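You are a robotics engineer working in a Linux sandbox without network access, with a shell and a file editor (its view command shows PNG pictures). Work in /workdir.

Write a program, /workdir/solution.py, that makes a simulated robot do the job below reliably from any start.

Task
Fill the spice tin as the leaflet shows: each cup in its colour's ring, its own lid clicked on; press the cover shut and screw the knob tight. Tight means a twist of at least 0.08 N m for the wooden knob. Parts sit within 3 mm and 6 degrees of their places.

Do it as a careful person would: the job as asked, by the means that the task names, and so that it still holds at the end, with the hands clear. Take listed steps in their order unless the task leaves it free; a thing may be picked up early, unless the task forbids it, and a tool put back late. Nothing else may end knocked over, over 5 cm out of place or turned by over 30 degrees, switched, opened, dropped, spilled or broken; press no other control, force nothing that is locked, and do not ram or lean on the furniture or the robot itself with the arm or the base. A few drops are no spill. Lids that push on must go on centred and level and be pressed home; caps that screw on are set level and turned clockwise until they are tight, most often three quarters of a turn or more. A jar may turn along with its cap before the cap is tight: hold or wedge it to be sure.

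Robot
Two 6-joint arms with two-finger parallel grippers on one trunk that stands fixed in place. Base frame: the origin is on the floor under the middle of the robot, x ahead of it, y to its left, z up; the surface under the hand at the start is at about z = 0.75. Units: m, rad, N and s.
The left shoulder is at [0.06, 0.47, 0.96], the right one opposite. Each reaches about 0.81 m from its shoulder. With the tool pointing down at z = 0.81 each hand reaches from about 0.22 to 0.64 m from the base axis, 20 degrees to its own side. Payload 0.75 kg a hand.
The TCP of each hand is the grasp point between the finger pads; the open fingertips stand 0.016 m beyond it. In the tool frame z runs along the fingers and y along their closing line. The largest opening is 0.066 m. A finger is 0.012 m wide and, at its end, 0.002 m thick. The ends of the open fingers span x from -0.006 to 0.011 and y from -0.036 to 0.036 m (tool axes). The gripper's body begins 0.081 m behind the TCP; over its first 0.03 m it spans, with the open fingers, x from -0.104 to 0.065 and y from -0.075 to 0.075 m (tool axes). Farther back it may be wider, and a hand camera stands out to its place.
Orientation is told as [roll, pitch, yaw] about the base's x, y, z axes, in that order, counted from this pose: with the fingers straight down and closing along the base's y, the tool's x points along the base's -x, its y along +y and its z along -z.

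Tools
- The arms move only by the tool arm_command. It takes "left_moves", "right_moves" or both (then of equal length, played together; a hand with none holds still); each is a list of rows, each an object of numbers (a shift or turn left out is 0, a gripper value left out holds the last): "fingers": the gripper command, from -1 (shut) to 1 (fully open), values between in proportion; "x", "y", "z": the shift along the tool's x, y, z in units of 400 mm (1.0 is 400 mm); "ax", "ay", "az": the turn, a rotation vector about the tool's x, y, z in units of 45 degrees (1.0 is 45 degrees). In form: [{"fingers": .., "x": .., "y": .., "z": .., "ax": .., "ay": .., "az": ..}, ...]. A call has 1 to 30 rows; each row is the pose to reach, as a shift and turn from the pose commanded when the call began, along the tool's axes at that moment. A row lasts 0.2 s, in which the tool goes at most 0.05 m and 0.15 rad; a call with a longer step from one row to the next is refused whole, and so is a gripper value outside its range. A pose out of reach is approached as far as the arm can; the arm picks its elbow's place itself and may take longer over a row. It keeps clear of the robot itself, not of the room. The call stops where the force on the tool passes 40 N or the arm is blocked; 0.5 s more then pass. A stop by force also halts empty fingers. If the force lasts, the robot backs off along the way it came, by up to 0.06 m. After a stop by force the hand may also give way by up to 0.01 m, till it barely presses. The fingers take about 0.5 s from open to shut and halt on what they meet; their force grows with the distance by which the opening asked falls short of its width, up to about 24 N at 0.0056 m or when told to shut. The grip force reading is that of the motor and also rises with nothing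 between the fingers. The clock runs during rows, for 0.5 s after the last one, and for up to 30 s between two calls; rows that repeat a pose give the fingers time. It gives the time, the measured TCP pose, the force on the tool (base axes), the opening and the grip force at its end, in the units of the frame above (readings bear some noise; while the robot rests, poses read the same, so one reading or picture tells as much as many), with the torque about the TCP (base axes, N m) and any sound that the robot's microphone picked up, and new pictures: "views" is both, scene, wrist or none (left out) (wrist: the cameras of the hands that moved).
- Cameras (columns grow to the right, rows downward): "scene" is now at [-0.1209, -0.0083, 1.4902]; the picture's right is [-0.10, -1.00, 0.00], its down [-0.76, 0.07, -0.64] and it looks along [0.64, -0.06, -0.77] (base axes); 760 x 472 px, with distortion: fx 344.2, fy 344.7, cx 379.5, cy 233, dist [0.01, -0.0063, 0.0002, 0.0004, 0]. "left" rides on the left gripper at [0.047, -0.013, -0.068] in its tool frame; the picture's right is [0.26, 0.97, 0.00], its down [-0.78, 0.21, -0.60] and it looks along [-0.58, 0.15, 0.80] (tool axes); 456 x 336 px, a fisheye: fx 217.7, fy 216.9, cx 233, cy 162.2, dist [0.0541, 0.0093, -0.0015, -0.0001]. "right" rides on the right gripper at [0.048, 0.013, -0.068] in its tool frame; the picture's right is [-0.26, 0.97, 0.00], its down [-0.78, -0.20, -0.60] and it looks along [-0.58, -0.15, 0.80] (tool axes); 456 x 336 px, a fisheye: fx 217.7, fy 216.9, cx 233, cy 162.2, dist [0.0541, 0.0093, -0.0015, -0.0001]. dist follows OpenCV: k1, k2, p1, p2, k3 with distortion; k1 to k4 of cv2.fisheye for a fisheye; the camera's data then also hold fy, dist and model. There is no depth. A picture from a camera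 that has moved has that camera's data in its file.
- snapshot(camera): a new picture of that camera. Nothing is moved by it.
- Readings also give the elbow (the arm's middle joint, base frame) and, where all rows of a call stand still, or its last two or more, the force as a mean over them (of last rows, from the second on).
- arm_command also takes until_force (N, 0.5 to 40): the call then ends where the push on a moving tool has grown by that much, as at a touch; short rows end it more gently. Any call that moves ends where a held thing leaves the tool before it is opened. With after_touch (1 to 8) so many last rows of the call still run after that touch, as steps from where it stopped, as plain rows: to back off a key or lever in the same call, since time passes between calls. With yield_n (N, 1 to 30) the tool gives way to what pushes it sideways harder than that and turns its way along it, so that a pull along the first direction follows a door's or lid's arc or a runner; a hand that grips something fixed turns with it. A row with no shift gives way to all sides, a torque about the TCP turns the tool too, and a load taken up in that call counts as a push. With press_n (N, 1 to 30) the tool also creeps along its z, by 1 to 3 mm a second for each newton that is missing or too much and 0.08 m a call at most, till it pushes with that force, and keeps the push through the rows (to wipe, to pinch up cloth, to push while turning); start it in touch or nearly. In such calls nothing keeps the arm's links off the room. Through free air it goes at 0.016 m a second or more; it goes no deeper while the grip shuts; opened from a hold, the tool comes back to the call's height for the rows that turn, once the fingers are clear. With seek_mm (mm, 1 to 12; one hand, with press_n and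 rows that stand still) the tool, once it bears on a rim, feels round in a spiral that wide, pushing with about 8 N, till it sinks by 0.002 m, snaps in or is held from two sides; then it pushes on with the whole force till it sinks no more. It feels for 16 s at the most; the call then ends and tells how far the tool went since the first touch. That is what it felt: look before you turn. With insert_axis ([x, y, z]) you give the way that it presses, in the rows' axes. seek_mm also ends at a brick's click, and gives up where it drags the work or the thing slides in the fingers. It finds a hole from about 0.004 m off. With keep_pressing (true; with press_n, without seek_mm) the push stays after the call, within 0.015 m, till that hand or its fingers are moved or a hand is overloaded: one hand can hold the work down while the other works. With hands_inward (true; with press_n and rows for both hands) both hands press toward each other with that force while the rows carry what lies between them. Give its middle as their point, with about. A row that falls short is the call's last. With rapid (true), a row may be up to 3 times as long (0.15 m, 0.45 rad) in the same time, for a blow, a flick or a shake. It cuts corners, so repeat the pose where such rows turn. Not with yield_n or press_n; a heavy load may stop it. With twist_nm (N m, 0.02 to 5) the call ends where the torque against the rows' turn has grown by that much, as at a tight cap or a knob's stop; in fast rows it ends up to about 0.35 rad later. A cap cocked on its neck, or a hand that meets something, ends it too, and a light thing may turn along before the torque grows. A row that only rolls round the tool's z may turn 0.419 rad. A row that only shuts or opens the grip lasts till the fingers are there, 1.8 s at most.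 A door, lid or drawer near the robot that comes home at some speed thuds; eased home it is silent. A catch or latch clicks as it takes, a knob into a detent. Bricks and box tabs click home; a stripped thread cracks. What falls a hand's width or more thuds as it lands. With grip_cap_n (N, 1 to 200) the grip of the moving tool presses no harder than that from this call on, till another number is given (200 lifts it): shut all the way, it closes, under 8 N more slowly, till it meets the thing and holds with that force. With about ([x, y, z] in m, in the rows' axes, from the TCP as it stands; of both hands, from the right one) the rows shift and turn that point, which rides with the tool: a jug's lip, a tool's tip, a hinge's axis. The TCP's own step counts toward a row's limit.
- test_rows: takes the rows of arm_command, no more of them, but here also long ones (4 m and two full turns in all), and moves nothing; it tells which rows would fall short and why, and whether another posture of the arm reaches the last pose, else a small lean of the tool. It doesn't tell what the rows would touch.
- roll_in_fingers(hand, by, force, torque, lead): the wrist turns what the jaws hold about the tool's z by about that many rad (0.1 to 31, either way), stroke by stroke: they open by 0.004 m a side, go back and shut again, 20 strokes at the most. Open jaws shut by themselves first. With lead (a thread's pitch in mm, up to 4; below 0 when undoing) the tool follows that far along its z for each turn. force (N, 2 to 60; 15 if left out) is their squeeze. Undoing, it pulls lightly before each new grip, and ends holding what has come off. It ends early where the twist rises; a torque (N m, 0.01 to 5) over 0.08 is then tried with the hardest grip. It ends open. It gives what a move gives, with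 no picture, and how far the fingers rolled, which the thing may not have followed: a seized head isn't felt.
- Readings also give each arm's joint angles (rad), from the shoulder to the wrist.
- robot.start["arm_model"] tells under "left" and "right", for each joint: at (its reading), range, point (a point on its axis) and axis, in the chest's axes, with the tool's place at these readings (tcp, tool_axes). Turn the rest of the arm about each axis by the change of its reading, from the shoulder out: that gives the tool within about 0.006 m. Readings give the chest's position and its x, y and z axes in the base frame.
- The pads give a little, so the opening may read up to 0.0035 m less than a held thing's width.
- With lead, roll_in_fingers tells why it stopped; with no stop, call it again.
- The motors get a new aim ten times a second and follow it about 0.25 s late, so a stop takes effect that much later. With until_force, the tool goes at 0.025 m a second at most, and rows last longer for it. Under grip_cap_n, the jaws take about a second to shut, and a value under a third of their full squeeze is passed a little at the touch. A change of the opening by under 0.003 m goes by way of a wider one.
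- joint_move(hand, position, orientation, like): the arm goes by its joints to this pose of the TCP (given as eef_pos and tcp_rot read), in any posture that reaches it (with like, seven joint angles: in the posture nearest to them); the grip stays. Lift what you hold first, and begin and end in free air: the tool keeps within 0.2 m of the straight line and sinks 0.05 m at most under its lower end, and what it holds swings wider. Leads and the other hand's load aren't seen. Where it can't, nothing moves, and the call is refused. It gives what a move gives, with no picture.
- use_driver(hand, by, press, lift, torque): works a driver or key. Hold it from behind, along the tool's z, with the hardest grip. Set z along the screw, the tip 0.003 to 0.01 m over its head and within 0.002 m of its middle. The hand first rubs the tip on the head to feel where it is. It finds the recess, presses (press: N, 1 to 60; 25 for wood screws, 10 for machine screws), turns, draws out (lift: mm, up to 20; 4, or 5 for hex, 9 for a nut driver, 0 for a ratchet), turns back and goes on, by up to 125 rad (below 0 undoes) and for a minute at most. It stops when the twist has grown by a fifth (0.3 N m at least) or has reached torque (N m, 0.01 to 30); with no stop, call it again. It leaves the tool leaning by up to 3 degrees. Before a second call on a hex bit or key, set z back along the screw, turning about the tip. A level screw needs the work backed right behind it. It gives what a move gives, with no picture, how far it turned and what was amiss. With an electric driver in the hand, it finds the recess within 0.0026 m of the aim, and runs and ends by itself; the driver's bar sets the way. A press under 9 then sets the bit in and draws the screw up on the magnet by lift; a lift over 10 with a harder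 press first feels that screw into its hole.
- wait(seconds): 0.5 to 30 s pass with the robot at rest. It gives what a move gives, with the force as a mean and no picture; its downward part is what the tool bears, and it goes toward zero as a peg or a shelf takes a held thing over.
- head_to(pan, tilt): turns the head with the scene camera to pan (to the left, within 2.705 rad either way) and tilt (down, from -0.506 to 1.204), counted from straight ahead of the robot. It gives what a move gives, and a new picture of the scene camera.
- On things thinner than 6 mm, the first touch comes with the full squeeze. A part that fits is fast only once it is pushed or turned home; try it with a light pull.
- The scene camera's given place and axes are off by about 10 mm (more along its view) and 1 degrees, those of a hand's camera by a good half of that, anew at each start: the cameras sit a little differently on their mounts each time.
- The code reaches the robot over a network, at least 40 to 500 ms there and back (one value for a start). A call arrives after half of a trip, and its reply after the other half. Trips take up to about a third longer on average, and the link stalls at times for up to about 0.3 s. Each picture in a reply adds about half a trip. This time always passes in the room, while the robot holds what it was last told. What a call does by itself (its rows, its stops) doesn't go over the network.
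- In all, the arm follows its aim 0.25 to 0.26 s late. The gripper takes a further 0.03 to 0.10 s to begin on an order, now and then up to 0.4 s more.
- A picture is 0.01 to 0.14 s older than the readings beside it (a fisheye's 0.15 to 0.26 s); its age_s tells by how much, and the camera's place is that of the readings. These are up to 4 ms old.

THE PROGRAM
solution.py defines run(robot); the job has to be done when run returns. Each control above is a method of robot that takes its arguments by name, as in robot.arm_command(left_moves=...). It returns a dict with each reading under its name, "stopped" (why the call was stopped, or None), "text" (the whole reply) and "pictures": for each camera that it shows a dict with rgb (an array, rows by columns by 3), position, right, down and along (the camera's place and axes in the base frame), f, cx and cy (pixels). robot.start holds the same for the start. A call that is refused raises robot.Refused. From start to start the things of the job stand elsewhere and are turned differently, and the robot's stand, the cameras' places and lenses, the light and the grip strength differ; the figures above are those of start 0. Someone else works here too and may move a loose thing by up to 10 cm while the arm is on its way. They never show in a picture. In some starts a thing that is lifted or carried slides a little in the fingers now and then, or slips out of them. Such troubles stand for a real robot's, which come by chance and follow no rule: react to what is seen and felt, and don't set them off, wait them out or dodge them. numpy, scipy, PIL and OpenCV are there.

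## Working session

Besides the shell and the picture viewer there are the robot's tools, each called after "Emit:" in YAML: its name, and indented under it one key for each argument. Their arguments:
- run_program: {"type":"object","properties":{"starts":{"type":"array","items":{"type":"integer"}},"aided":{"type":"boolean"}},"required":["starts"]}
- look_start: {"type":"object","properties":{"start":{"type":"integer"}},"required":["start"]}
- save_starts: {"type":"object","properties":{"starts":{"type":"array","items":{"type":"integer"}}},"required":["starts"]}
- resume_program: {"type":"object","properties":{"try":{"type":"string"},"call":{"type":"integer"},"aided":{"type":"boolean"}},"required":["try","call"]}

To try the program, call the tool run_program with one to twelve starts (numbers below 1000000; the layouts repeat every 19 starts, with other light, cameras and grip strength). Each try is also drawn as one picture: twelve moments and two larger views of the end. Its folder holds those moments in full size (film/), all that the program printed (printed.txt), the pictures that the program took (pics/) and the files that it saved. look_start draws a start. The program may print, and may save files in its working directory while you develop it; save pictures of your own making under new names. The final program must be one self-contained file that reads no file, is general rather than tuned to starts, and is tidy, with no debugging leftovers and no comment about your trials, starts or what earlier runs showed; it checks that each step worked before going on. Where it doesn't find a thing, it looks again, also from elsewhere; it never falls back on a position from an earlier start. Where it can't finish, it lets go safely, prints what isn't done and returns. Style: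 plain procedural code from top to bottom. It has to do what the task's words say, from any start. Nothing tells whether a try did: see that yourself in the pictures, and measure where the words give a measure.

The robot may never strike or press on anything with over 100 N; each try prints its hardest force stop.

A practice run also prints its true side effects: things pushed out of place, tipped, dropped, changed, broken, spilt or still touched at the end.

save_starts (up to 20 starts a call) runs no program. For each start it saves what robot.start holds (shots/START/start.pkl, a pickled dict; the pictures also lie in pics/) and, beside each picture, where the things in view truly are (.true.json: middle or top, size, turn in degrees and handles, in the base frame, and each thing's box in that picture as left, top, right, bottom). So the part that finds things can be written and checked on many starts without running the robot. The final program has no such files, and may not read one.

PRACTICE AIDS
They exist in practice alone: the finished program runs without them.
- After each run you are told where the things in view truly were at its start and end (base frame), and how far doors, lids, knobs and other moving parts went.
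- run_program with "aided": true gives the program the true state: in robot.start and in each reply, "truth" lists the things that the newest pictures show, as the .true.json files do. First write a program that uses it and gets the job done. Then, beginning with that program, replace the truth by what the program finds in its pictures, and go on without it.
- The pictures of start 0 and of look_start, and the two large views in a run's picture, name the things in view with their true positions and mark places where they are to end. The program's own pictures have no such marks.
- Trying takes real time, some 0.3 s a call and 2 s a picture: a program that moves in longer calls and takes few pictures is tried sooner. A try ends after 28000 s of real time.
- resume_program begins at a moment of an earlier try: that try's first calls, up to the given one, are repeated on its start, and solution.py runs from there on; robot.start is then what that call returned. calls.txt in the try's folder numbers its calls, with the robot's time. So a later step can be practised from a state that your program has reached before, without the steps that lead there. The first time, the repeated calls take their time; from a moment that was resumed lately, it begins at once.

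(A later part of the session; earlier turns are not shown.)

View /workdir/pics/a.png

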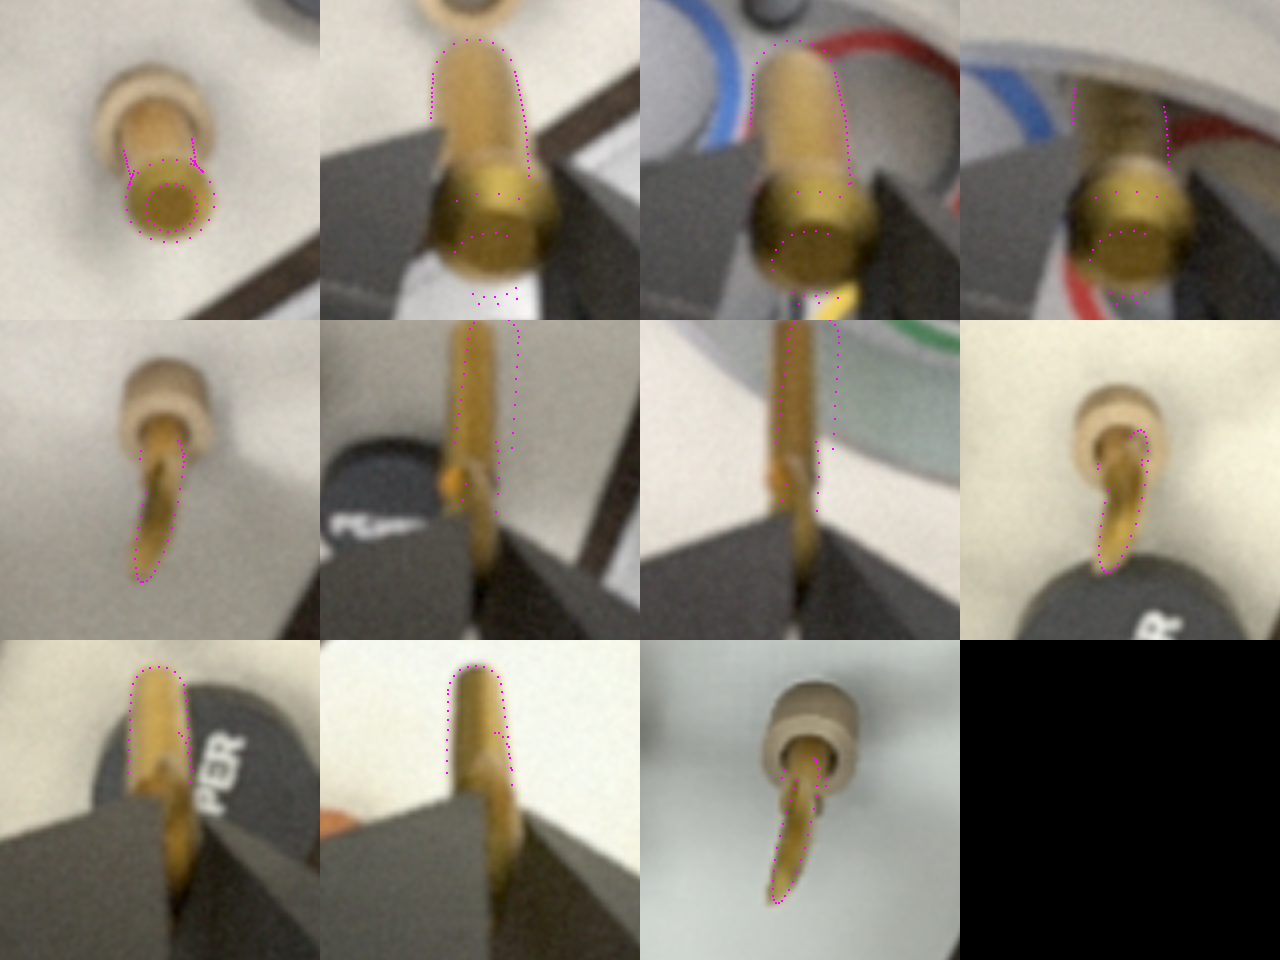

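```bash
cd /workdir && ls && ls src dev && wc -l src/*.py && cat dev/build.sh && cat src/00_head.py src/10_geom.py src/20_vision.py
```

```text
dev
mont.py
pics
runs
shots
show.py
show2.py
solution.py
src
start0
dev:
ba1.pkl
ba1.py
ba2.py
base.py
build.sh
cal0.pkl
cal0.py
cam.py
col.py
col2.py
core.py
d1.py
d2.py
d3.py
e1.py
e10.py
e11.py
e12.py
e13.py
e14.py
e15.py
e2.py
e3.py
e4.py
e5.py
e6.py
e7.py
e8.py
e9.py
fing.py
fing2.py
fit.py
fr.py
fr2.py
fr3.py
fu.py
fu2.py
fu3.py
fu4.py
full.py
g1.py
geo.py
k1.py
kin.py
lag.py
lag2.py
lay.pkl
lay.py
lg.py
lib0.py
logger.py
m1.py
m2.py
m3.py
m4.py
os.py
pg.py
pg2.py
pg3.py
pl.py
rim.py
sp1.py
sp2.py
sp3.py
src_v1
src_v2
sv.py
t1.py
t2.py
t3.py
t4.py
t5.py
t6.py
v1.py
view.py
vp.py

src:
00_head.py
10_geom.py
20_vision.py
25_things.py
28_tin.py
30_motion.py
35_plan.py
36_grips.py
40_survey.py
50_handle.py
55_search.py
60_job.py
   66 src/00_head.py
  138 src/10_geom.py
  307 src/20_vision.py
  144 src/25_things.py
   81 src/28_tin.py
  112 src/30_motion.py
   81 src/35_plan.py
  142 src/36_grips.py
   96 src/40_survey.py
  166 src/50_handle.py
    6 src/55_search.py
  267 src/60_job.py
 1606 total
#!/bin/bash
cd /workdir
if [ -z "$1" ]; then cat src/*.py > solution.py; else cat src/*.py dev/logger.py dev/$1.py > solution.py; fi
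python -c "compile(open('/workdir/solution.py').read(),'s','exec')" && wc -l solution.py
"""Fills the tea spice tin as its leaflet shows: pestle and spoon, cups, lids, cover, knob."""
import cv2
import numpy as np
from scipy.ndimage import gaussian_filter1d
from scipy.spatial.transform import Rotation

# The robot (m, rad).
HANDS = ('left', 'right')
UP = np.array([0.0, 0.0, 1.0])
FINGERS_DOWN = np.diag([-1.0, 1.0, -1.0])
SHOULDER = {'left': np.array([0.06, 0.47, 0.96]), 'right': np.array([0.06, -0.47, 0.96])}
UPPER_ARM, FOREARM, HAND_LENGTH = np.array([0.05955, 0.0, 0.3]), 0.3, 0.2
REACH = 0.6
STIFFNESS = np.array([60, 240, 230, 60, 70, 18])
PLATFORM_EDGE, PLATFORM_TOP = 0.176, 0.833
OPEN = 0.066
FINGERTIP, PAD = np.array([0.003, 0.0, 0.0157]), np.array([0.0025, 0.0, 0.0117])
# A finger's cross-sections: z, x of its back and front, y of its inner and outer side beyond half the opening.
FINGER = np.array([[0.0157, -0.0012, 0.0078, 0.0, 0.0025], [-0.033, -0.0185, 0.0195, 0.004, 0.0235],
                   [-0.046, -0.023, 0.0245, 0.005, 0.029], [-0.052, -0.025, 0.032, 0.006, 0.031],
                   [-0.066, -0.029, 0.035, 0.006, 0.035]])
# The undersides of the rail, the camera and the housing opposite it: middle and half size.
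HAND_BODY = (([0, 0, -0.068], (0.025, 0.075, 0)), ([0.053, 0, -0.063], (0, 0.025, 0)),
             ([0.066, 0, -0.074], (0, 0.025, 0)), ([-0.081, 0, -0.098], (0.025, 0.025, 0)))
# The straight edges by which a hand's camera sees a finger: start, end, outward direction, points.
FINGER_EDGES = (([0.0065, 0.00019, 0.01575], [-0.0008, 0.00011, 0.0154], [0, 0, 1], 6),
                ([-0.00216, 0.00052, 0.0125], [-0.02252, 0.00602, -0.045], [-1, 0, 0], 20),
                ([0.00922, 0.00403, 0.013], [0.01714, 0.01945, -0.025], [0, 1, 0.3], 20))
EDGE_NOISE = 0.6

# The kit. Heights in the tin count from the top of its ring plate; a loose part's from its foot.
COLOURS = ('black', 'yellow', 'brown', 'red', 'green', 'blue', 'orange')
# How the parts look beside a mat of (200, 200, 200).
PAINT = {'red': (165, 45, 43), 'orange': (200, 119, 58), 'yellow': (198, 172, 60), 'brown': (120, 86, 65),
         'green': (73, 143, 88), 'blue': (58, 94, 163), 'black': (54, 54, 55), 'brass': (145, 110, 42),
         'wooden': (58, 45, 40), 'steel': (130, 130, 130)}
RING_BEARING = {'red': 90, 'yellow': 30, 'brown': -30, 'green': -90, 'orange': -150, 'blue': 150}
RING_PITCH, RING_RADIUS = 0.064, 0.0309
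TIN_INNER, TIN_OUTER, RIM_Z, MAT_Z = 0.0983, 0.1015, 0.0454, -0.021
PLATE_HEIGHT, TABLE_Z = 0.779, -0.031
PROFILE = {'cup': [(24, 0), (24, 41.5), (23.5, 42)], 'lid': [(27, 0), (27, 11.3), (26.3, 12)],
           'pestle': [(7, 0), (7, 18), (5.5, 45), (7, 50.5), (7, 54.5), (3.6, 58)], 'spoon': [(3.5, 0), (3.5, 30)],
           'cover': [(105, 0), (105, 11.7), (13, 11.7), (13, 22), (11.5, 23.5), (2.5, 23.5), (2.5, 31.5)],
           'knob': [(9.5, 0), (9.5, 12), (14.6, 15), (14.8, 24), (11, 28)]}
CREASES = {'cup': [], 'lid': [1], 'pestle': [], 'spoon': [], 'cover': [1, 2, 3], 'knob': [3, 4]}
SIZE = {'cup': (0.024, 0.042), 'lid': (0.027, 0.012), 'pestle': (0.007, 0.058), 'spoon': (0.0095, 0.057),
        'cover': (0.105, 0.012), 'knob': (0.015, 0.028), 'sleeve': (0.012, 0.016)}
# Where a part is gripped: the height of the pads above its foot, and its width there.
GRIP = {'cup': (0.032, 0.048), 'lid': (0.007, 0.054), 'pestle': (0.051, 0.014), 'spoon': (0.049, 0.003),
        'cover': (0.018, 0.026), 'knob': (0.018, 0.0296)}
SEAT_Z = {'cup': -0.017, 'lid': 0.019, 'pestle': -0.017, 'spoon': -0.017, 'cover': 0.0375, 'knob': 0.063}
# How far over its seat a part can first touch what it goes in or on.
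ENTRY = {'cup': 0.017, 'lid': 0.006, 'pestle': 0.017, 'spoon': 0.017, 'cover': 0.0085, 'knob': 0.006}
# The knob's pitch, and the twist read when it is tight: the wrist's own friction and well over 0.08 N m.
THREAD_PITCH, TIGHT = 0.001, 0.27
SMALL_HOLE = {'pestle': (-0.0425, 0.0736), 'spoon': (-0.0425, -0.0736)}
CUP_INNER = 0.0221
BOWL_MIDDLE, BOWL_SIZE = np.array([0, 0, 0.043]), np.array([0.0093, 0.0019, 0.0135])
SPOON, PESTLE, COVER, KNOB = ('brass', 'spoon'), ('brass', 'pestle'), ('steel', 'cover'), ('wooden', 'knob')
PARTS = [PESTLE, SPOON] + [(colour, kind) for kind in ('cup', 'lid') for colour in COLOURS] + [COVER, KNOB]

state = {}


class Setback(Exception):
    """A step did not work, and may be tried again."""


# ---------------------------------------------------------------- poses and the arm's kinematics

def turn(vector):
    return cv2.Rodrigues(np.asarray(vector, float))[0]


def about(axis, angle):
    c, s = np.cos(angle), np.sin(angle)
    return np.array({'y': [[c, 0, s], [0, 1, 0], [-s, 0, c]], 'z': [[c, -s, 0], [s, c, 0], [0, 0, 1]]}[axis])


def pose(place=(0, 0, 0), axes=np.eye(3)):
    result = np.eye(4)
    result[:3, :3], result[:3, 3] = axes, place
    return result


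def nudge(start, change):
    """The pose shifted by change[:3] and turned about its own origin by change[3:], in base axes."""
    return pose(start[:3, 3] + change[:3], turn(change[3:]) @ start[:3, :3])


def change_between(start, end):
    return np.r_[end[:3, 3] - start[:3, 3], Rotation.from_matrix(end[:3, :3] @ start[:3, :3].T).as_rotvec()]


def raised(start, height):
    return pose(start[:3, 3] + height * UP, start[:3, :3])


def carried(frame, points):
    return points @ frame[:3, :3].T + frame[:3, 3]


def unit(vectors):
    return vectors / (np.linalg.norm(vectors, axis=-1, keepdims=True) + 1e-15)


def tilt_of(frame):
    return np.arccos(np.clip(frame[2, 2], -1, 1))


def swing(start, end):
    """The least turn from one direction to another."""
    axis = np.cross(start, end) + [1e-9, 0, 0]
    return turn(unit(axis) * np.arctan2(np.linalg.norm(axis), start @ end))


def aligned(frame, goal):
    """The pose at the goal's place and along its axis that is turned least from this frame."""
    return pose(goal[:3, 3], swing(frame[:3, 2], goal[:3, 2]) @ frame[:3, :3])


def levelled(frame):
    return aligned(frame, pose(frame[:3, 3]))


def tool_axes(yaw, lean=0.0):
    """Fingers down, the camera looking toward yaw, the fingertips swung that way by lean."""
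    return about('z', yaw) @ about('y', -lean) @ FINGERS_DOWN


def forward(hand, q):
    upper = about('z', q[0]) @ about('y', q[1])
    lower = upper @ about('y', q[2])
    axes = lower @ about('z', q[3]) @ about('y', q[4]) @ about('z', q[5])
    return pose(SHOULDER[hand] + upper @ UPPER_ARM + FOREARM * lower[:, 2] + HAND_LENGTH * axes[:, 2], axes)


def inverse(hand, tool):
    wrist = tool[:3, 3] - HAND_LENGTH * tool[:3, 2] - SHOULDER[hand]
    upper, kink = np.linalg.norm(UPPER_ARM), np.arctan2(UPPER_ARM[0], UPPER_ARM[2])
    bend = np.arccos(np.clip((wrist @ wrist - upper ** 2 - FOREARM ** 2) / (2 * upper * FOREARM), -1, 1))
    waist = np.arctan2(wrist[1], wrist[0])
    shoulder = (np.arctan2(np.hypot(*wrist[:2]), wrist[2]) - kink
                - np.arctan2(FOREARM * np.sin(bend), upper + FOREARM * np.cos(bend)))
    rest = (about('z', waist) @ about('y', shoulder + bend + kink)).T @ tool[:3, :3]
    return np.array([waist, shoulder, bend + kink, np.arctan2(rest[1, 2], rest[0, 2]),
                     np.arccos(np.clip(rest[2, 2], -1, 1)), np.arctan2(rest[2, 1], -rest[2, 0])])


def slopes(function, at, step=1e-5):
    """How the pose function(at) changes with each of its numbers."""
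    start = function(at)
    return np.column_stack([change_between(start, function(at + step * e)) / step for e in np.eye(len(at))])


# ---------------------------------------------------------------- calibration
# state['calib'] holds, for each arm, six joint offsets and six errors of the camera's mount, then the tin's x, y, z, yaw.

def offsets(hand, calib=None):
    first = 12 * HANDS.index(hand)
    return (state['calib'] if calib is None else calib)[first:first + 12]


def read_joints(hand):
    reading = state['reading']
    axes = Rotation.from_euler('xyz', reading[hand + '_tcp_rot']).as_matrix() @ FINGERS_DOWN
    return inverse(hand, pose(reading[hand + '_eef_pos'], axes))


def tool_pose(hand):
    return forward(hand, read_joints(hand) + offsets(hand)[:6])


def mount_pose(hand, calib=None):
    return nudge(state['mount'][hand], offsets(hand, calib)[6:])


def camera_pose(hand, q, calib=None):
    return forward(hand, q + offsets(hand, calib)[:6]) @ mount_pose(hand, calib)


def tin_pose(calib=None):
    x, y, z, yaw = (state['calib'] if calib is None else calib)[24:]
    return pose([x, y, z], about('z', yaw))


def mat_pose():
    """The frame of the mat and the leaflet: where the tin stood at first."""
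    return tin_pose() @ state['mat']


def move_tin(new):
    """Take note that the tin now stands here, on a mat that has stayed."""
    mat = mat_pose()
    state['calib'] = np.r_[state['calib'][:24], new[:3, 3], np.arctan2(new[1, 0], new[0, 0])]
    state['mat'] = np.linalg.inv(tin_pose()) @ mat


def learn(slope, prior, change, posterior):
    """Kalman step: a fit with this prior spread has moved a pose that depends on the calibration by slope."""
    gain = state['spread'] @ slope.T @ np.linalg.inv(prior)
    state['calib'] = state['calib'] + gain @ change
    spread = state['spread'] + gain @ (posterior - prior) @ gain.T
    state['spread'] = (spread + spread.T) / 2


# ---------------------------------------------------------------- cameras

def make_view(picture, frame, hand=None, q=None, gap=None):
    return dict(image=picture['rgb'].astype(np.float32), frame=frame, hand=hand, q=q, gap=gap, dist=picture['dist'],
                focal=np.array([picture['f'], picture['fy']]), middle=np.array([picture['cx'], picture['cy']]),
                fisheye=picture['model'] == 'fisheye')


def given_frame(picture):
    axes = np.column_stack([picture['right'], picture['down'], picture['along']])
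    return pose(picture['position'], Rotation.from_matrix(axes).as_matrix())


def project(view, points):
    local, k = (points - view['frame'][:3, 3]) @ view['frame'][:3, :3], view['dist']
    if view['fisheye']:
        across = np.hypot(local[..., 0], local[..., 1]) + 1e-12
        angle = np.minimum(np.arctan2(across, local[..., 2]), 1.5)
        a2 = angle ** 2
        flat = local[..., :2] * (angle * (1 + a2 * (k[0] + a2 * (k[1] + a2 * (k[2] + a2 * k[3])))) / across)[..., None]
    else:
        x, y = np.moveaxis(local[..., :2] / np.maximum(local[..., 2:], 1e-3), -1, 0)
        r2 = np.minimum(x * x + y * y, 3)
        grow = 1 + r2 * (k[0] + r2 * (k[1] + r2 * k[4]))
        flat = np.stack([x * grow + 2 * k[2] * x * y + k[3] * (r2 + 2 * x * x),
                         y * grow + 2 * k[3] * x * y + k[2] * (r2 + 2 * y * y)], -1)
    return flat * view['focal'] + view['middle']


def sample(image, pixels):
    flat = pixels.reshape(-1, 2).astype(np.float32)
    padded = np.concatenate([flat, np.zeros((2000 - len(flat) % 2000, 2), np.float32)]).reshape(-1, 2000, 2)
    values = cv2.remap(image, padded, None, cv2.INTER_LINEAR).reshape((-1,) + image.shape[2:])
    return values[:len(flat)].reshape(pixels.shape[:-1] + image.shape[2:])


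def finger_slices(gap, count):
    """The corners of each finger's cross-sections, in the tool frame: finger, slice, corner, xyz."""
    z = np.linspace(FINGER[0, 0], FINGER[-1, 0], count)
    back, front, inner, outer = (np.interp(-z, -FINGER[:, 0], FINGER[:, i]) for i in range(1, 5))
    one = np.stack([np.stack([x, gap / 2 + y, z], -1)
                    for x, y in ((back, inner), (front, inner), (front, outer), (back, outer))], 1)
    return np.stack([one, one * [1, -1, 1]])


def clear_pixels(view):
    """1 where the picture shows the room, 0 at its border and behind the hand's own fingers."""
    if 'clear' not in view:
        height, width = view['image'].shape[:2]
        clear = np.zeros((height, width), np.uint8)
        if view['fisheye']:
            cv2.circle(clear, (width // 2, height // 2), width // 2 + 8, 1, -1)
            own = dict(view, frame=mount_pose(view['hand']))
            for finger in project(own, finger_slices(view['gap'], 24)).round().astype(np.int32):
                for near, far in zip(finger, finger[1:]):
                    cv2.fillConvexPoly(clear, cv2.convexHull(np.vstack([near, far])), 0)
        else:
            clear[:] = 1
        view['clear'] = cv2.erode(clear, np.ones((7, 7)), borderValue=0).astype(np.float32)
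    return view['clear']


# ---------------------------------------------------------------- outlines of things
# An outline has a row for each point: place, direction of the edge, direction away from the thing, the thing's tint.

def tint_of(colour):
    """The way in RGB in which a thing of this colour differs from its surroundings."""
    if colour in ('black', 'wooden'):
        return -unit(np.ones(3))
    return unit(PAINT[colour] - np.mean(PAINT[colour])) if colour else np.zeros(3)


def spokes(count):
    angles = (np.arange(count) + 0.5) * 2 * np.pi / count
    return np.stack([np.cos(angles), np.sin(angles), 0 * angles], -1)


def outline_rows(points, along, outward, colour=None):
    return np.hstack(np.broadcast_arrays(points, along, outward, tint_of(colour)))


def circle(radius, z, colour=None, centre=(0, 0, 0), count=None):
    out = spokes(count or int(np.clip(radius * 2400, 20, 150)))
    return outline_rows(centre + radius * out + z * UP, np.cross(UP, out), out, colour)


def flanks(bottom, top, eye, colour=None, count=8):
    """The two lines that bound a cone between the circles bottom and top, each given as (radius, z)."""
    (r0, z0), (r1, z1) = bottom, top
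    cosine = (r0 + (r1 - r0) * (eye[2] - z0) / (z1 - z0)) / (np.hypot(*eye[:2]) + 1e-9)
    rows = [np.zeros((0, 12))]
    for side in (-1, 1) if abs(cosine) < 0.95 else ():
        out = about('z', np.arctan2(eye[1], eye[0]) + side * np.arccos(cosine))[:, 0]
        start, along = r0 * out + z0 * UP, (r1 - r0) * out + (z1 - z0) * UP
        rows.append(outline_rows(start + (np.arange(count)[:, None] + 0.5) / count * along, unit(along), out, colour))
    return np.vstack(rows)


def lathe(profile, eye, colour=None, creases=()):
    """The outline of a turned body with this profile of (radius, z) from its foot up, and the creases named."""
    profile = np.array(profile)
    faces = unit(np.diff(np.vstack([profile[:1] * [0, 1], profile, profile[-1:] * [0, 1]]), axis=0)[:, ::-1] * [1, -1])
    parts = [flanks(a, b, eye, colour, int(np.clip(600 * (b[1] - a[1]), 2, 10)))
             for a, b in zip(profile, profile[1:]) if b[1] > a[1]]
    for i, (radius, z) in enumerate(profile):
        rows = circle(radius, z, colour)
        normals = [rows[:, 6:9] * face[0] + UP * face[1] for face in faces[i:i + 2]]
        lower, upper = (((eye - rows[:, :3]) * normal).sum(1) > 0 for normal in normals)
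        rows[:, 6:9] = sum(normals)
        rows[lower & upper, 9:] = 0
        parts.append(rows[(lower != upper) | lower & (i in creases)])
    rows = np.vstack(parts)
    rays = rows[:, None, :3] + np.geomspace(0.0005, 0.04, 20)[:, None] * unit(eye - rows[:, :3])[:, None]
    body = np.interp(rays[..., 2], profile[:, 1], profile[:, 0], 0, 0)
    return rows[(np.hypot(rays[..., 0], rays[..., 1]) > body - 0.0002).all(1)]


def blocked(points, eye, frame, radius, z0, z1):
    """Which points does a cylinder hide from the eye?"""
    back = np.linalg.inv(frame)
    points, eye = carried(back, points), carried(back, eye)
    ray = eye - points
    ends = (np.array([[z0], [z1]]) - points[:, 2]) / (ray[:, 2] + 1e-12)
    first, last = np.maximum(ends.min(0), 0), np.minimum(ends.max(0), 1)
    nearest = np.clip(-(points * ray)[:, :2].sum(1) / ((ray[:, :2] ** 2).sum(1) + 1e-12), first, last)
    return (first < last) & (np.linalg.norm(points[:, :2] + nearest[:, None] * ray[:, :2], axis=1) < radius)


def behind_tin_wall(points, eye, tin):
    back = np.linalg.inv(tin)
    points, eye = carried(back, points), carried(back, eye)
    at_rim = points + (eye - points) * ((RIM_Z - points[:, 2]) / (eye[2] - points[:, 2]))[:, None]
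    inside = np.hypot(*points[:, :2].T) < TIN_INNER + 0.001
    covered = np.hypot(*at_rim[:, :2].T) > TIN_INNER - 0.001
    return (points[:, 2] < RIM_Z - 0.002) & np.where(inside, covered, blocked(points, eye, np.eye(4), TIN_OUTER, -1, RIM_Z))


def visible_outline(view, shape, frame, hidden):
    eye = view['frame'][:3, 3]
    rows = shape(carried(np.linalg.inv(frame), eye))
    points = carried(frame, rows[:, :3])
    return rows[(sample(clear_pixels(view), project(view, points)) > 0.99) & ~hidden(points, eye)]


def moved_outline(shape, frame, eye):
    """The outline of a thing that has this pose."""
    rows = shape(carried(np.linalg.inv(frame), eye))
    return np.hstack([carried(frame, rows[:, :3]), rows[:, 3:6] @ frame[:3, :3].T, rows[:, 6:9] @ frame[:3, :3].T, rows[:, 9:]])


def drawn(view, rows, frame):
    """The outline's pixels, and there its outward normals in the picture."""
    points = carried(frame, rows[:, :3])
    pixels = project(view, points)
    along, outward = (project(view, points + 1e-4 * rows[:, i:i + 3] @ frame[:3, :3].T) - pixels for i in (3, 6))
    normals = unit(along[:, ::-1] * [1, -1])
    return pixels, normals * np.where((normals * outward).sum(1) < 0, -1, 1)[:, None]


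# ---------------------------------------------------------------- fitting outlines to a picture

def edge_worth(gradient, tints):
    """From 0 to 1: how much a colour gradient across the outline looks like the thing's edge."""
    size = np.linalg.norm(gradient, axis=-1)
    agreement = -(gradient * tints).sum(-1) / (size + 1)
    return size / (size + 10) * np.where(tints.any(-1), np.clip(0.6 + 2 * agreement, 0.15, 1), 0.8)


def find_edges(view, pixels, normals, tints, reach):
    """For each outline point, how far along its normal the likeliest edge lies, and that edge's worth."""
    steps = np.arange(-reach - 2.5, reach + 2.6, 0.5)
    line = pixels[:, None] + steps[None, :, None] * normals[:, None]
    sideways = (normals[:, ::-1] * [1, -1])[:, None]
    profile = sum(sample(view['image'], line + k * sideways) for k in (-1, 0, 1)) / 3
    gradient = 2 * gaussian_filter1d(profile, 1.2, axis=1, order=1)
    size = np.linalg.norm(gradient, axis=-1)
    before, after = np.roll(size, 1, 1), np.roll(size, -1, 1)
    worth = edge_worth(gradient, tints[:, None]) * (size >= before) * (size > after) * (np.abs(steps) <= reach)
    best = np.arange(len(pixels)), (worth ** 2 * np.exp(-(steps / reach) ** 2)).argmax(1)
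    fraction = 0.5 * (before[best] - after[best]) / np.minimum(before[best] - 2 * size[best] + after[best], -1e-6)
    return steps[best[1]] + 0.5 * np.clip(fraction, -1, 1), worth[best]


def fit_outline(view, shape, expected, prior, hidden, start=None, reaches=(4, 3, 2, 1.5)):
    """The pose near the expected one in which the outline lies on the picture's edges.

    Returns it with its covariance, the share of the outline that lies on an edge, and the number of such points."""
    weight = np.linalg.inv(prior)
    change = np.zeros(6) if start is None else change_between(expected, start)
    for reach in reaches:
        frame = nudge(expected, change)
        rows = visible_outline(view, shape, frame, hidden)
        if len(rows) < 6:
            return expected, prior, 0.0, 0
        pixels, normals = drawn(view, rows, frame)
        distance, worth = find_edges(view, pixels, normals, rows[:, 9:], reach)
        slope = np.column_stack([((project(view, carried(nudge(frame, 1e-5 * e), rows[:, :3])) - pixels)
                                  * normals).sum(1) / 1e-5 for e in np.eye(6)])
        step = np.zeros(6)
        for softness in np.linspace(0.6, 0.25, 6) * reach:
            trust = worth ** 2 / (1 + ((distance - slope @ step) / softness) ** 2) ** 2 / EDGE_NOISE ** 2
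            information = slope.T @ (slope * trust[:, None]) + weight
            step = np.linalg.solve(information, slope.T @ (trust * distance) - weight @ change)
        change = change + step
    on_edge = (np.abs(distance - slope @ step) < 0.8) & (worth > 0.2)
    return nudge(expected, change), np.linalg.inv(information), on_edge.mean(), int(on_edge.sum())


def outline_scores(view, rows, frame, shifts, blur, like=None):
    """For each shift, how well the outline lies on edges and, given a likeness picture, round its own colour."""
    if blur not in view:
        smooth = cv2.GaussianBlur(view['image'], (0, 0), blur) * (0.5 + blur) / 8
        view[blur] = cv2.Sobel(smooth, -1, 1, 0), cv2.Sobel(smooth, -1, 0, 1)
    rows = rows[::1 + len(rows) // 90]
    normals = drawn(view, rows, frame)[1]
    pixels = project(view, carried(frame, rows[:, :3]) + shifts[:, None])
    gradient = sample(view[blur][0], pixels) * normals[:, :1] + sample(view[blur][1], pixels) * normals[:, 1:]
    clear = sample(clear_pixels(view), pixels)
    worth = edge_worth(gradient, rows[:, 9:])
    if like is not None:
        inside, outside = (sample(like, pixels + side * (1 + blur) * normals) for side in (-1, 1))
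        worth *= np.where(rows[:, 9:].any(1), np.sqrt(inside) * (1 - 0.6 * outside), np.sqrt(inside.mean(1))[:, None])
    return (worth * clear).sum(1) / (0.8 * clear.sum(1) + 0.2 * len(rows))


def search_outline(view, shape, frames, shifts, hidden, blur, like=None):
    """Of these poses, each tried with all these shifts, the one whose outline fits best."""
    best = (-np.inf, frames[0])
    for frame in frames:
        rows = visible_outline(view, shape, frame, hidden)
        if len(rows) >= 6:
            score = outline_scores(view, rows, frame, shifts, blur, like)
            if score.max() > best[0]:
                best = (score.max(), pose(frame[:3, 3] + shifts[score.argmax()], frame[:3, :3]))
    return best[1]


def grid(*reaches, step):
    """Shifts along x, y and z, each out to its reach either way."""
    ticks = [np.arange(-round(reach / step), round(reach / step) + 1) * step for reach in reaches]
    return np.stack(np.meshgrid(*ticks, indexing='ij'), -1).reshape(-1, 3)


def nothing_hidden(points, eye):
    return np.zeros(len(points), bool)


def finger_outline(gap):
    rows = []
    for side in (np.array([1, 1, 1]), np.array([1, -1, 1])):
        for start, end, outward, count in FINGER_EDGES:
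            points = np.linspace(start, end, count) + [0, gap / 2, 0]
            rows.append(outline_rows(points * side, unit(np.subtract(end, start) * side), outward * side, 'black'))
    return np.vstack(rows)


def calibrate_on_fingers(view, search):
    """Learn where the camera sits on its hand from where it sees the open fingers."""
    hand, rows = view['hand'], finger_outline(view['gap'])
    own = dict(view, frame=mount_pose(hand), clear=np.ones(view['image'].shape[:2], np.float32))
    slope = slopes(lambda calib: own['frame'] @ np.linalg.inv(mount_pose(hand, calib)), state['calib'])
    prior = slope @ state['spread'] @ slope.T + np.diag([0.0002] * 3 + [0.003] * 3) ** 2
    start = None
    if search:
        shifts = grid(0.0105, 0.0105, 0.015, step=0.0015)
        start = search_outline(own, lambda eye: rows, [np.eye(4)], shifts, nothing_hidden, 1.2)
    seen, posterior, share, _ = fit_outline(own, lambda eye: rows, np.eye(4), prior, nothing_hidden, start)
    if share > 0.55:
        learn(slope, prior, change_between(np.eye(4), seen), posterior)
        view['frame'] = camera_pose(hand, view['q'])
        view.pop('clear', None)
    return share > 0.55


def ring_centre(colour):
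    return np.zeros(3) if colour == 'black' else RING_PITCH * about('z', np.radians(RING_BEARING[colour]))[:, 0]


def rings_outline(eye):
    return np.vstack([circle(RING_RADIUS, 0, colour, ring_centre(colour), 60) for colour in COLOURS])


def search_rings(view, tin, reach, yaws):
    """The tin's pose within reach of this one in which its rings lie best on bands of their colours."""
    step, margin = 0.002, 0.1
    ticks = np.arange(-round((reach + margin) / step), round((reach + margin) / step) + 1) * step
    plane = np.stack(np.meshgrid(ticks, ticks, [0], indexing='ij'), -1)[:, :, 0]
    top = sample(view['image'], project(view, plane + tin[:3, 3]))
    chroma = top - top.mean(-1, keepdims=True)
    strength = np.linalg.norm(chroma, axis=-1)
    likeness = {colour: (np.clip(chroma @ tint_of(colour) / (strength + 1), 0, 1) ** 12
                         * np.minimum(strength / 45, 1)).astype(np.float32) for colour in RING_BEARING}
    border, best = round(reach / step), (-np.inf, tin)
    patch = plane[border:len(plane) - border, border:len(plane) - border]
    for yaw in yaws:
        score = 0
        for colour, like in likeness.items():
            radius = np.linalg.norm(patch - about('z', yaw) @ ring_centre(colour), axis=-1)
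            band, hole = np.exp(-((radius - 0.0285) / 0.003) ** 2), radius < 0.022
            kernel = (band / band.sum() - hole / hole.sum()).astype(np.float32)
            score = score + np.sqrt(np.maximum(cv2.matchTemplate(like, kernel, cv2.TM_CCORR), 0))
        if score.max() > best[0]:
            shift = (np.array(np.unravel_index(score.argmax(), score.shape)) - border) * step
            best = (score.max(), pose(tin[:3, 3] + [*shift, 0], about('z', yaw)))
    return best[1]
```

```bash
cd /workdir && cat src/25_things.py src/28_tin.py
```

```text
# ---------------------------------------------------------------- finding things

def shape_of(part, in_hand=False):
    """The part's outline as a function of the eye's place in its frame."""
    colour, kind = part
    tint = None if in_hand and colour != 'brass' else colour

    def outline(eye):
        rows = lathe(np.array(PROFILE[kind]) / 1000, eye, tint, CREASES[kind])
        if kind == 'cup':
            mouth = circle(CUP_INNER, SIZE[kind][1])
            rows = np.vstack([rows, mouth[mouth[:, 6:9] @ unit(eye - SIZE[kind][1] * UP) > -0.15]])
        if kind == 'spoon':
            toward = unit((eye - BOWL_MIDDLE) / BOWL_SIZE)
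            out = spokes(36) @ swing(UP, toward).T
            bowl = outline_rows(BOWL_MIDDLE + out * BOWL_SIZE, unit(np.cross(toward, out) * BOWL_SIZE), unit(out / BOWL_SIZE), colour)
            rows = np.vstack([rows[rows[:, 2] < 0.028], bowl[bowl[:, 2] > 0.032]])
        return rows[rows[:, 2] > 0.02] if colour == 'brass' and not in_hand else rows
    return outline


def likeness(view, part):
    """From 0 to 1, how much each pixel has the part's colour."""
    colour, kind = part
    if colour == 'steel':
        return np.ones(view['image'].shape[:2], np.float32)
    seen, paint = np.log((view['image'] + 8) / view['white']), np.log(np.add(PAINT[colour], 8) / 200)
    chroma, wanted = seen[..., ::2] - seen[..., 1:2], paint[::2] - paint[1]
    strength = np.linalg.norm(wanted)
    along, across = chroma @ unit(wanted) - 0.9 * strength, chroma @ (unit(wanted)[::-1] * [1, -1])
    shade = seen.max(-1) - paint.max() + (0.45 if kind == 'cup' else 0)
    return np.exp(-0.5 * ((along / (0.08 + 0.3 * strength)) ** 2 + (across / (0.08 + 0.07 * strength)) ** 2
                          + (shade / 0.4) ** 2)).astype(np.float32)


def paint_out(view, points):
    hull = cv2.convexHull(project(view, points).round().astype(np.int32))
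    cv2.fillConvexPoly(clear_pixels(view), hull, 0)


def corners_of(frame, radius, z0, z1):
    return carried(frame, np.vstack([radius * spokes(24) + z * UP for z in (z0, z1)]))


def upright(part, place):
    """The part standing at this place as the kit is laid out: the spoon's bowl broad across the tin's y."""
    return pose(place, tin_pose()[:3, :3] @ about('z', -np.pi / 2 if part[1] == 'spoon' else 0))


def ground(local):
    """The height of what a thing stands on at these points of the mat's frame: the mat, or the table round it."""
    beyond = np.maximum(np.abs(local[..., 0] + 0.0075) - 0.1675, np.abs(local[..., 1]) - 0.42)
    return np.interp(beyond, [-0.005, 0.02], [MAT_Z, TABLE_Z])


def table_places():
    """A grid of places on the table, and which of them neither the leaflet nor the platform takes."""
    local = np.stack(np.meshgrid(np.arange(-0.3, 0.34, 0.004), np.arange(-0.66, 0.62, 0.004), [0], indexing='ij'), -1)[:, :, 0]
    local[..., 2] = ground(local)
    places = carried(mat_pose(), local)
    return places, (leaflet_distance(local) > -0.005) & (places[..., 0] > PLATFORM_EDGE - 0.02)


def leaflet_distance(local):
    """From points in the mat's frame to the leaflet that leans back behind the mat."""
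    x, y, z = np.moveaxis(local, -1, 0)
    return np.max([0.94 * (0.165 - x) + 0.34 * (z - TABLE_Z), np.abs(y - 0.15) - 0.22, z - 0.26], axis=0)


def apart_from(places, part, others):
    """Which places leave this part clear of the tin and of the others, given as {part: pose}."""
    free = np.linalg.norm((places - tin_pose()[:3, 3])[..., :2], axis=-1) > TIN_OUTER + SIZE[part[1]][0] - 0.008
    for other, frame in others.items():
        if other != part:
            free &= (np.linalg.norm((places - frame[:3, 3])[..., :2], axis=-1)
                     > SIZE[part[1]][0] + SIZE[other[1]][0] - 0.012)
    return free


def place_scores(view, part, places):
    """How well the picture shows the part standing at each of these places."""
    like, scores, (radius, height) = likeness(view, part), np.zeros(len(places)), SIZE[part[1]]
    body = np.vstack([0.6 * radius * spokes(5) + z * height * UP for z in (0.5, 0.8)])
    pixels = project(view, places[:, None] + body)
    likely = np.flatnonzero((sample(like, pixels) * sample(clear_pixels(view), pixels)).mean(1) > 0.12)
    cells = np.unique((places[likely] / (0.2 * np.linalg.norm(view['frame'][:3, 3] - tin_pose()[:3, 3]))).round(),
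                      axis=0, return_inverse=True)[1].ravel()
    for cell in np.unique(cells):
        chosen = likely[cells == cell]
        frame = upright(part, places[chosen].mean(0))
        rows = shape_of(part)(carried(np.linalg.inv(frame), view['frame'][:3, 3]))
        scores[chosen] = outline_scores(view, rows, frame, places[chosen] - frame[:3, 3],
                                        1.0 if view['fisheye'] else 0.6, like)
    return scores


def without(view, things):
    """The picture with the tin, the robot's platform and these things left out."""
    view = dict(view, clear=clear_pixels(view).copy())
    paint_out(view, corners_of(tin_pose(), TIN_OUTER + 0.002, MAT_Z, RIM_Z))
    for y in np.arange(-0.8, 0.8, 0.05):
        paint_out(view, grid(0.03, 0.03, 0, step=0.03) + [PLATFORM_EDGE - 0.025, y, PLATFORM_TOP])
    for (_, kind), frame in things.items():
        paint_out(view, corners_of(frame, SIZE[kind][0], 0, SIZE[kind][1]))
    return view


def joint_scores(views, part, places, wanted):
    """How well the pictures together show the part standing at each wanted place of the grid."""
    total, weights = np.zeros(wanted.shape), np.full(wanted.shape, 1.0)
    body = np.vstack([0.7 * SIZE[part[1]][0] * spokes(4) + 0.8 * SIZE[part[1]][1] * UP])
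    for view in views:
        distance = np.linalg.norm(places - view['frame'][:3, 3], axis=-1)
        chosen = wanted & (distance < (0.45 if view['fisheye'] else 2))
        if chosen.any():
            weight, scores = np.zeros(wanted.shape), np.zeros(wanted.shape)
            weight[chosen] = sample(clear_pixels(view), project(view, places[chosen][:, None] + body)).mean(1) ** 3
            scores[weight > 0.1] = place_scores(view, part, places[weight > 0.1])
            weight *= (0.25 / np.maximum(distance, 0.15)) ** 2 if view['fisheye'] else 0.7
            total += weight * cv2.GaussianBlur(cv2.dilate(scores, np.ones((3, 3))), (0, 0), 0.6)
            weights += weight
    return total / (weights - 0.7)


def spot_things(views, parts, known, near=None):
    """Where the pictures show these parts beside the known things; the plainest is taken first."""
    places, free = table_places()
    if near is not None:
        free &= np.linalg.norm(places - near, axis=-1) < 0.14
    masked = [without(view, known) for view in views]
    first = {part: joint_scores(masked, part, places, free & apart_from(places, part, known)) for part in parts}
    found = {}
    while first:
        part = max(first, key=lambda part: (first[part] * apart_from(places, part, found)).max())
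        rough = first.pop(part) * apart_from(places, part, found)
        scores = joint_scores(masked, part, places, rough > max(0.05, 0.4 * rough.max()))
        state.setdefault('scores', {})[part] = scores
        if scores.max() > (0.27 if part == KNOB else 0.15):
            found[part] = upright(part, places[np.unravel_index(scores.argmax(), scores.shape)])
            for view in masked:
                paint_out(view, corners_of(found[part], SIZE[part[1]][0], 0, SIZE[part[1]][1]))
    return found


def where(part):
    return tin_pose() @ state['placed'][part] if part in state['placed'] else state['loose'].get(part)


def known_things(but=None):
    return {thing: where(thing) for thing in (*state['loose'], *state['placed']) if thing != but}


def hidden_behind(things, points, eye):
    result = np.zeros(len(points), bool)
    for (_, kind), frame in things.items():
        result |= blocked(points, eye, frame, SIZE[kind][0] + 0.001, 0, SIZE[kind][1] + 0.001)
    return result


def hidden_by(things):
    """The test for points that the tin's wall, the robot's platform or one of these things hides."""
    def hidden(points, eye):
        at_platform = points + (eye - points) * ((PLATFORM_TOP - points[:, 2]) / (eye[2] - points[:, 2]))[:, None]
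        return (behind_tin_wall(points, eye, tin_pose()) | (at_platform[:, 0] < PLATFORM_EDGE + 0.003)
                | hidden_behind(things, points, eye))
    return hidden


def mat_colour(view):
    points = carried(tin_pose(), np.vstack([radius * spokes(60) + MAT_Z * UP for radius in (0.13, 0.15)]))
    pixels = project(view, points[~behind_tin_wall(points, view['frame'][:3, 3], tin_pose())])
    return np.percentile(sample(view['image'], pixels)[sample(clear_pixels(view), pixels) > 0.99], 70, axis=0)


def tin_outline(eye):
    """The outline of the tin with what has been put in or on it."""
    placed = state['placed']
    if COVER in placed:
        return moved_outline(shape_of(COVER), placed[COVER], eye)
    outlines = {part: moved_outline(shape_of(part), frame, eye)[::2] for part, frame in placed.items() if part[0] in COLOURS}
    outlines['rings'] = rings_outline(eye)
    outlines['rim'] = np.vstack([circle(radius, RIM_Z, count=70) for radius in (TIN_INNER, TIN_OUTER)])
    return np.vstack([rows[~hidden_behind({part: at for part, at in placed.items() if part != own}, rows[:, :3], eye)]
                      for own, rows in outlines.items()])


def tin_may_have_slid(distance):
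    state['spread'][24:, 24:] += np.diag([distance, distance, 0, 5 * distance]) ** 2


def calibrate_on_tin(view, in_front=None, start=None):
    """Learn from the tin in a hand's picture, and set the picture's camera as that tells."""
    hand, tin, hidden = view['hand'], tin_pose(), hidden_by({**state['loose'], **(in_front or {})})
    slope = slopes(lambda calib: view['frame'] @ np.linalg.inv(camera_pose(hand, view['q'], calib)) @ tin_pose(calib),
                   state['calib'])
    prior = slope @ state['spread'] @ slope.T + np.diag([0.0006] * 3 + [0.002] * 3) ** 2
    seen, posterior, share, count = fit_outline(view, tin_outline, tin, prior, hidden, start)
    state['fit'] = (share, count, change_between(tin, seen))
    if share < 0.5 or count < 25:
        return False
    learn(slope, prior, change_between(tin, seen), posterior)
    view['frame'] = tin_pose() @ np.linalg.inv(seen) @ view['frame']
    return True


def tie_view(view, in_front=None):
    """Calibrate on the tin; if it does not fit where it was, search for it round there."""
    if calibrate_on_tin(view, in_front):
        return True
    hidden = hidden_by({**state['loose'], **(in_front or {})})
    if len(visible_outline(view, tin_outline, tin_pose(), hidden)) < 70:
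        return False
    for reach, step, blur in ((0.02, 0.001, 1.2), (0.12, 0.003, 2.0)):
        start = search_outline(view, tin_outline, [tin_pose()], grid(reach, reach, 0, step=step), nothing_hidden, blur)
        before = dict(state)
        move_tin(start)
        seen, _, share, count = fit_outline(view, tin_outline, start, np.diag([0.003, 0.003, 0.001, 0.005, 0.005, 0.05]) ** 2, hidden)
        if share > 0.62 and count > 45:
            move_tin(pose([*seen[:2, 3], start[2, 3]], seen[:3, :3]))
            tin_may_have_slid(0.003)
            return calibrate_on_tin(view, in_front)
        state.update(before)
    return False
```

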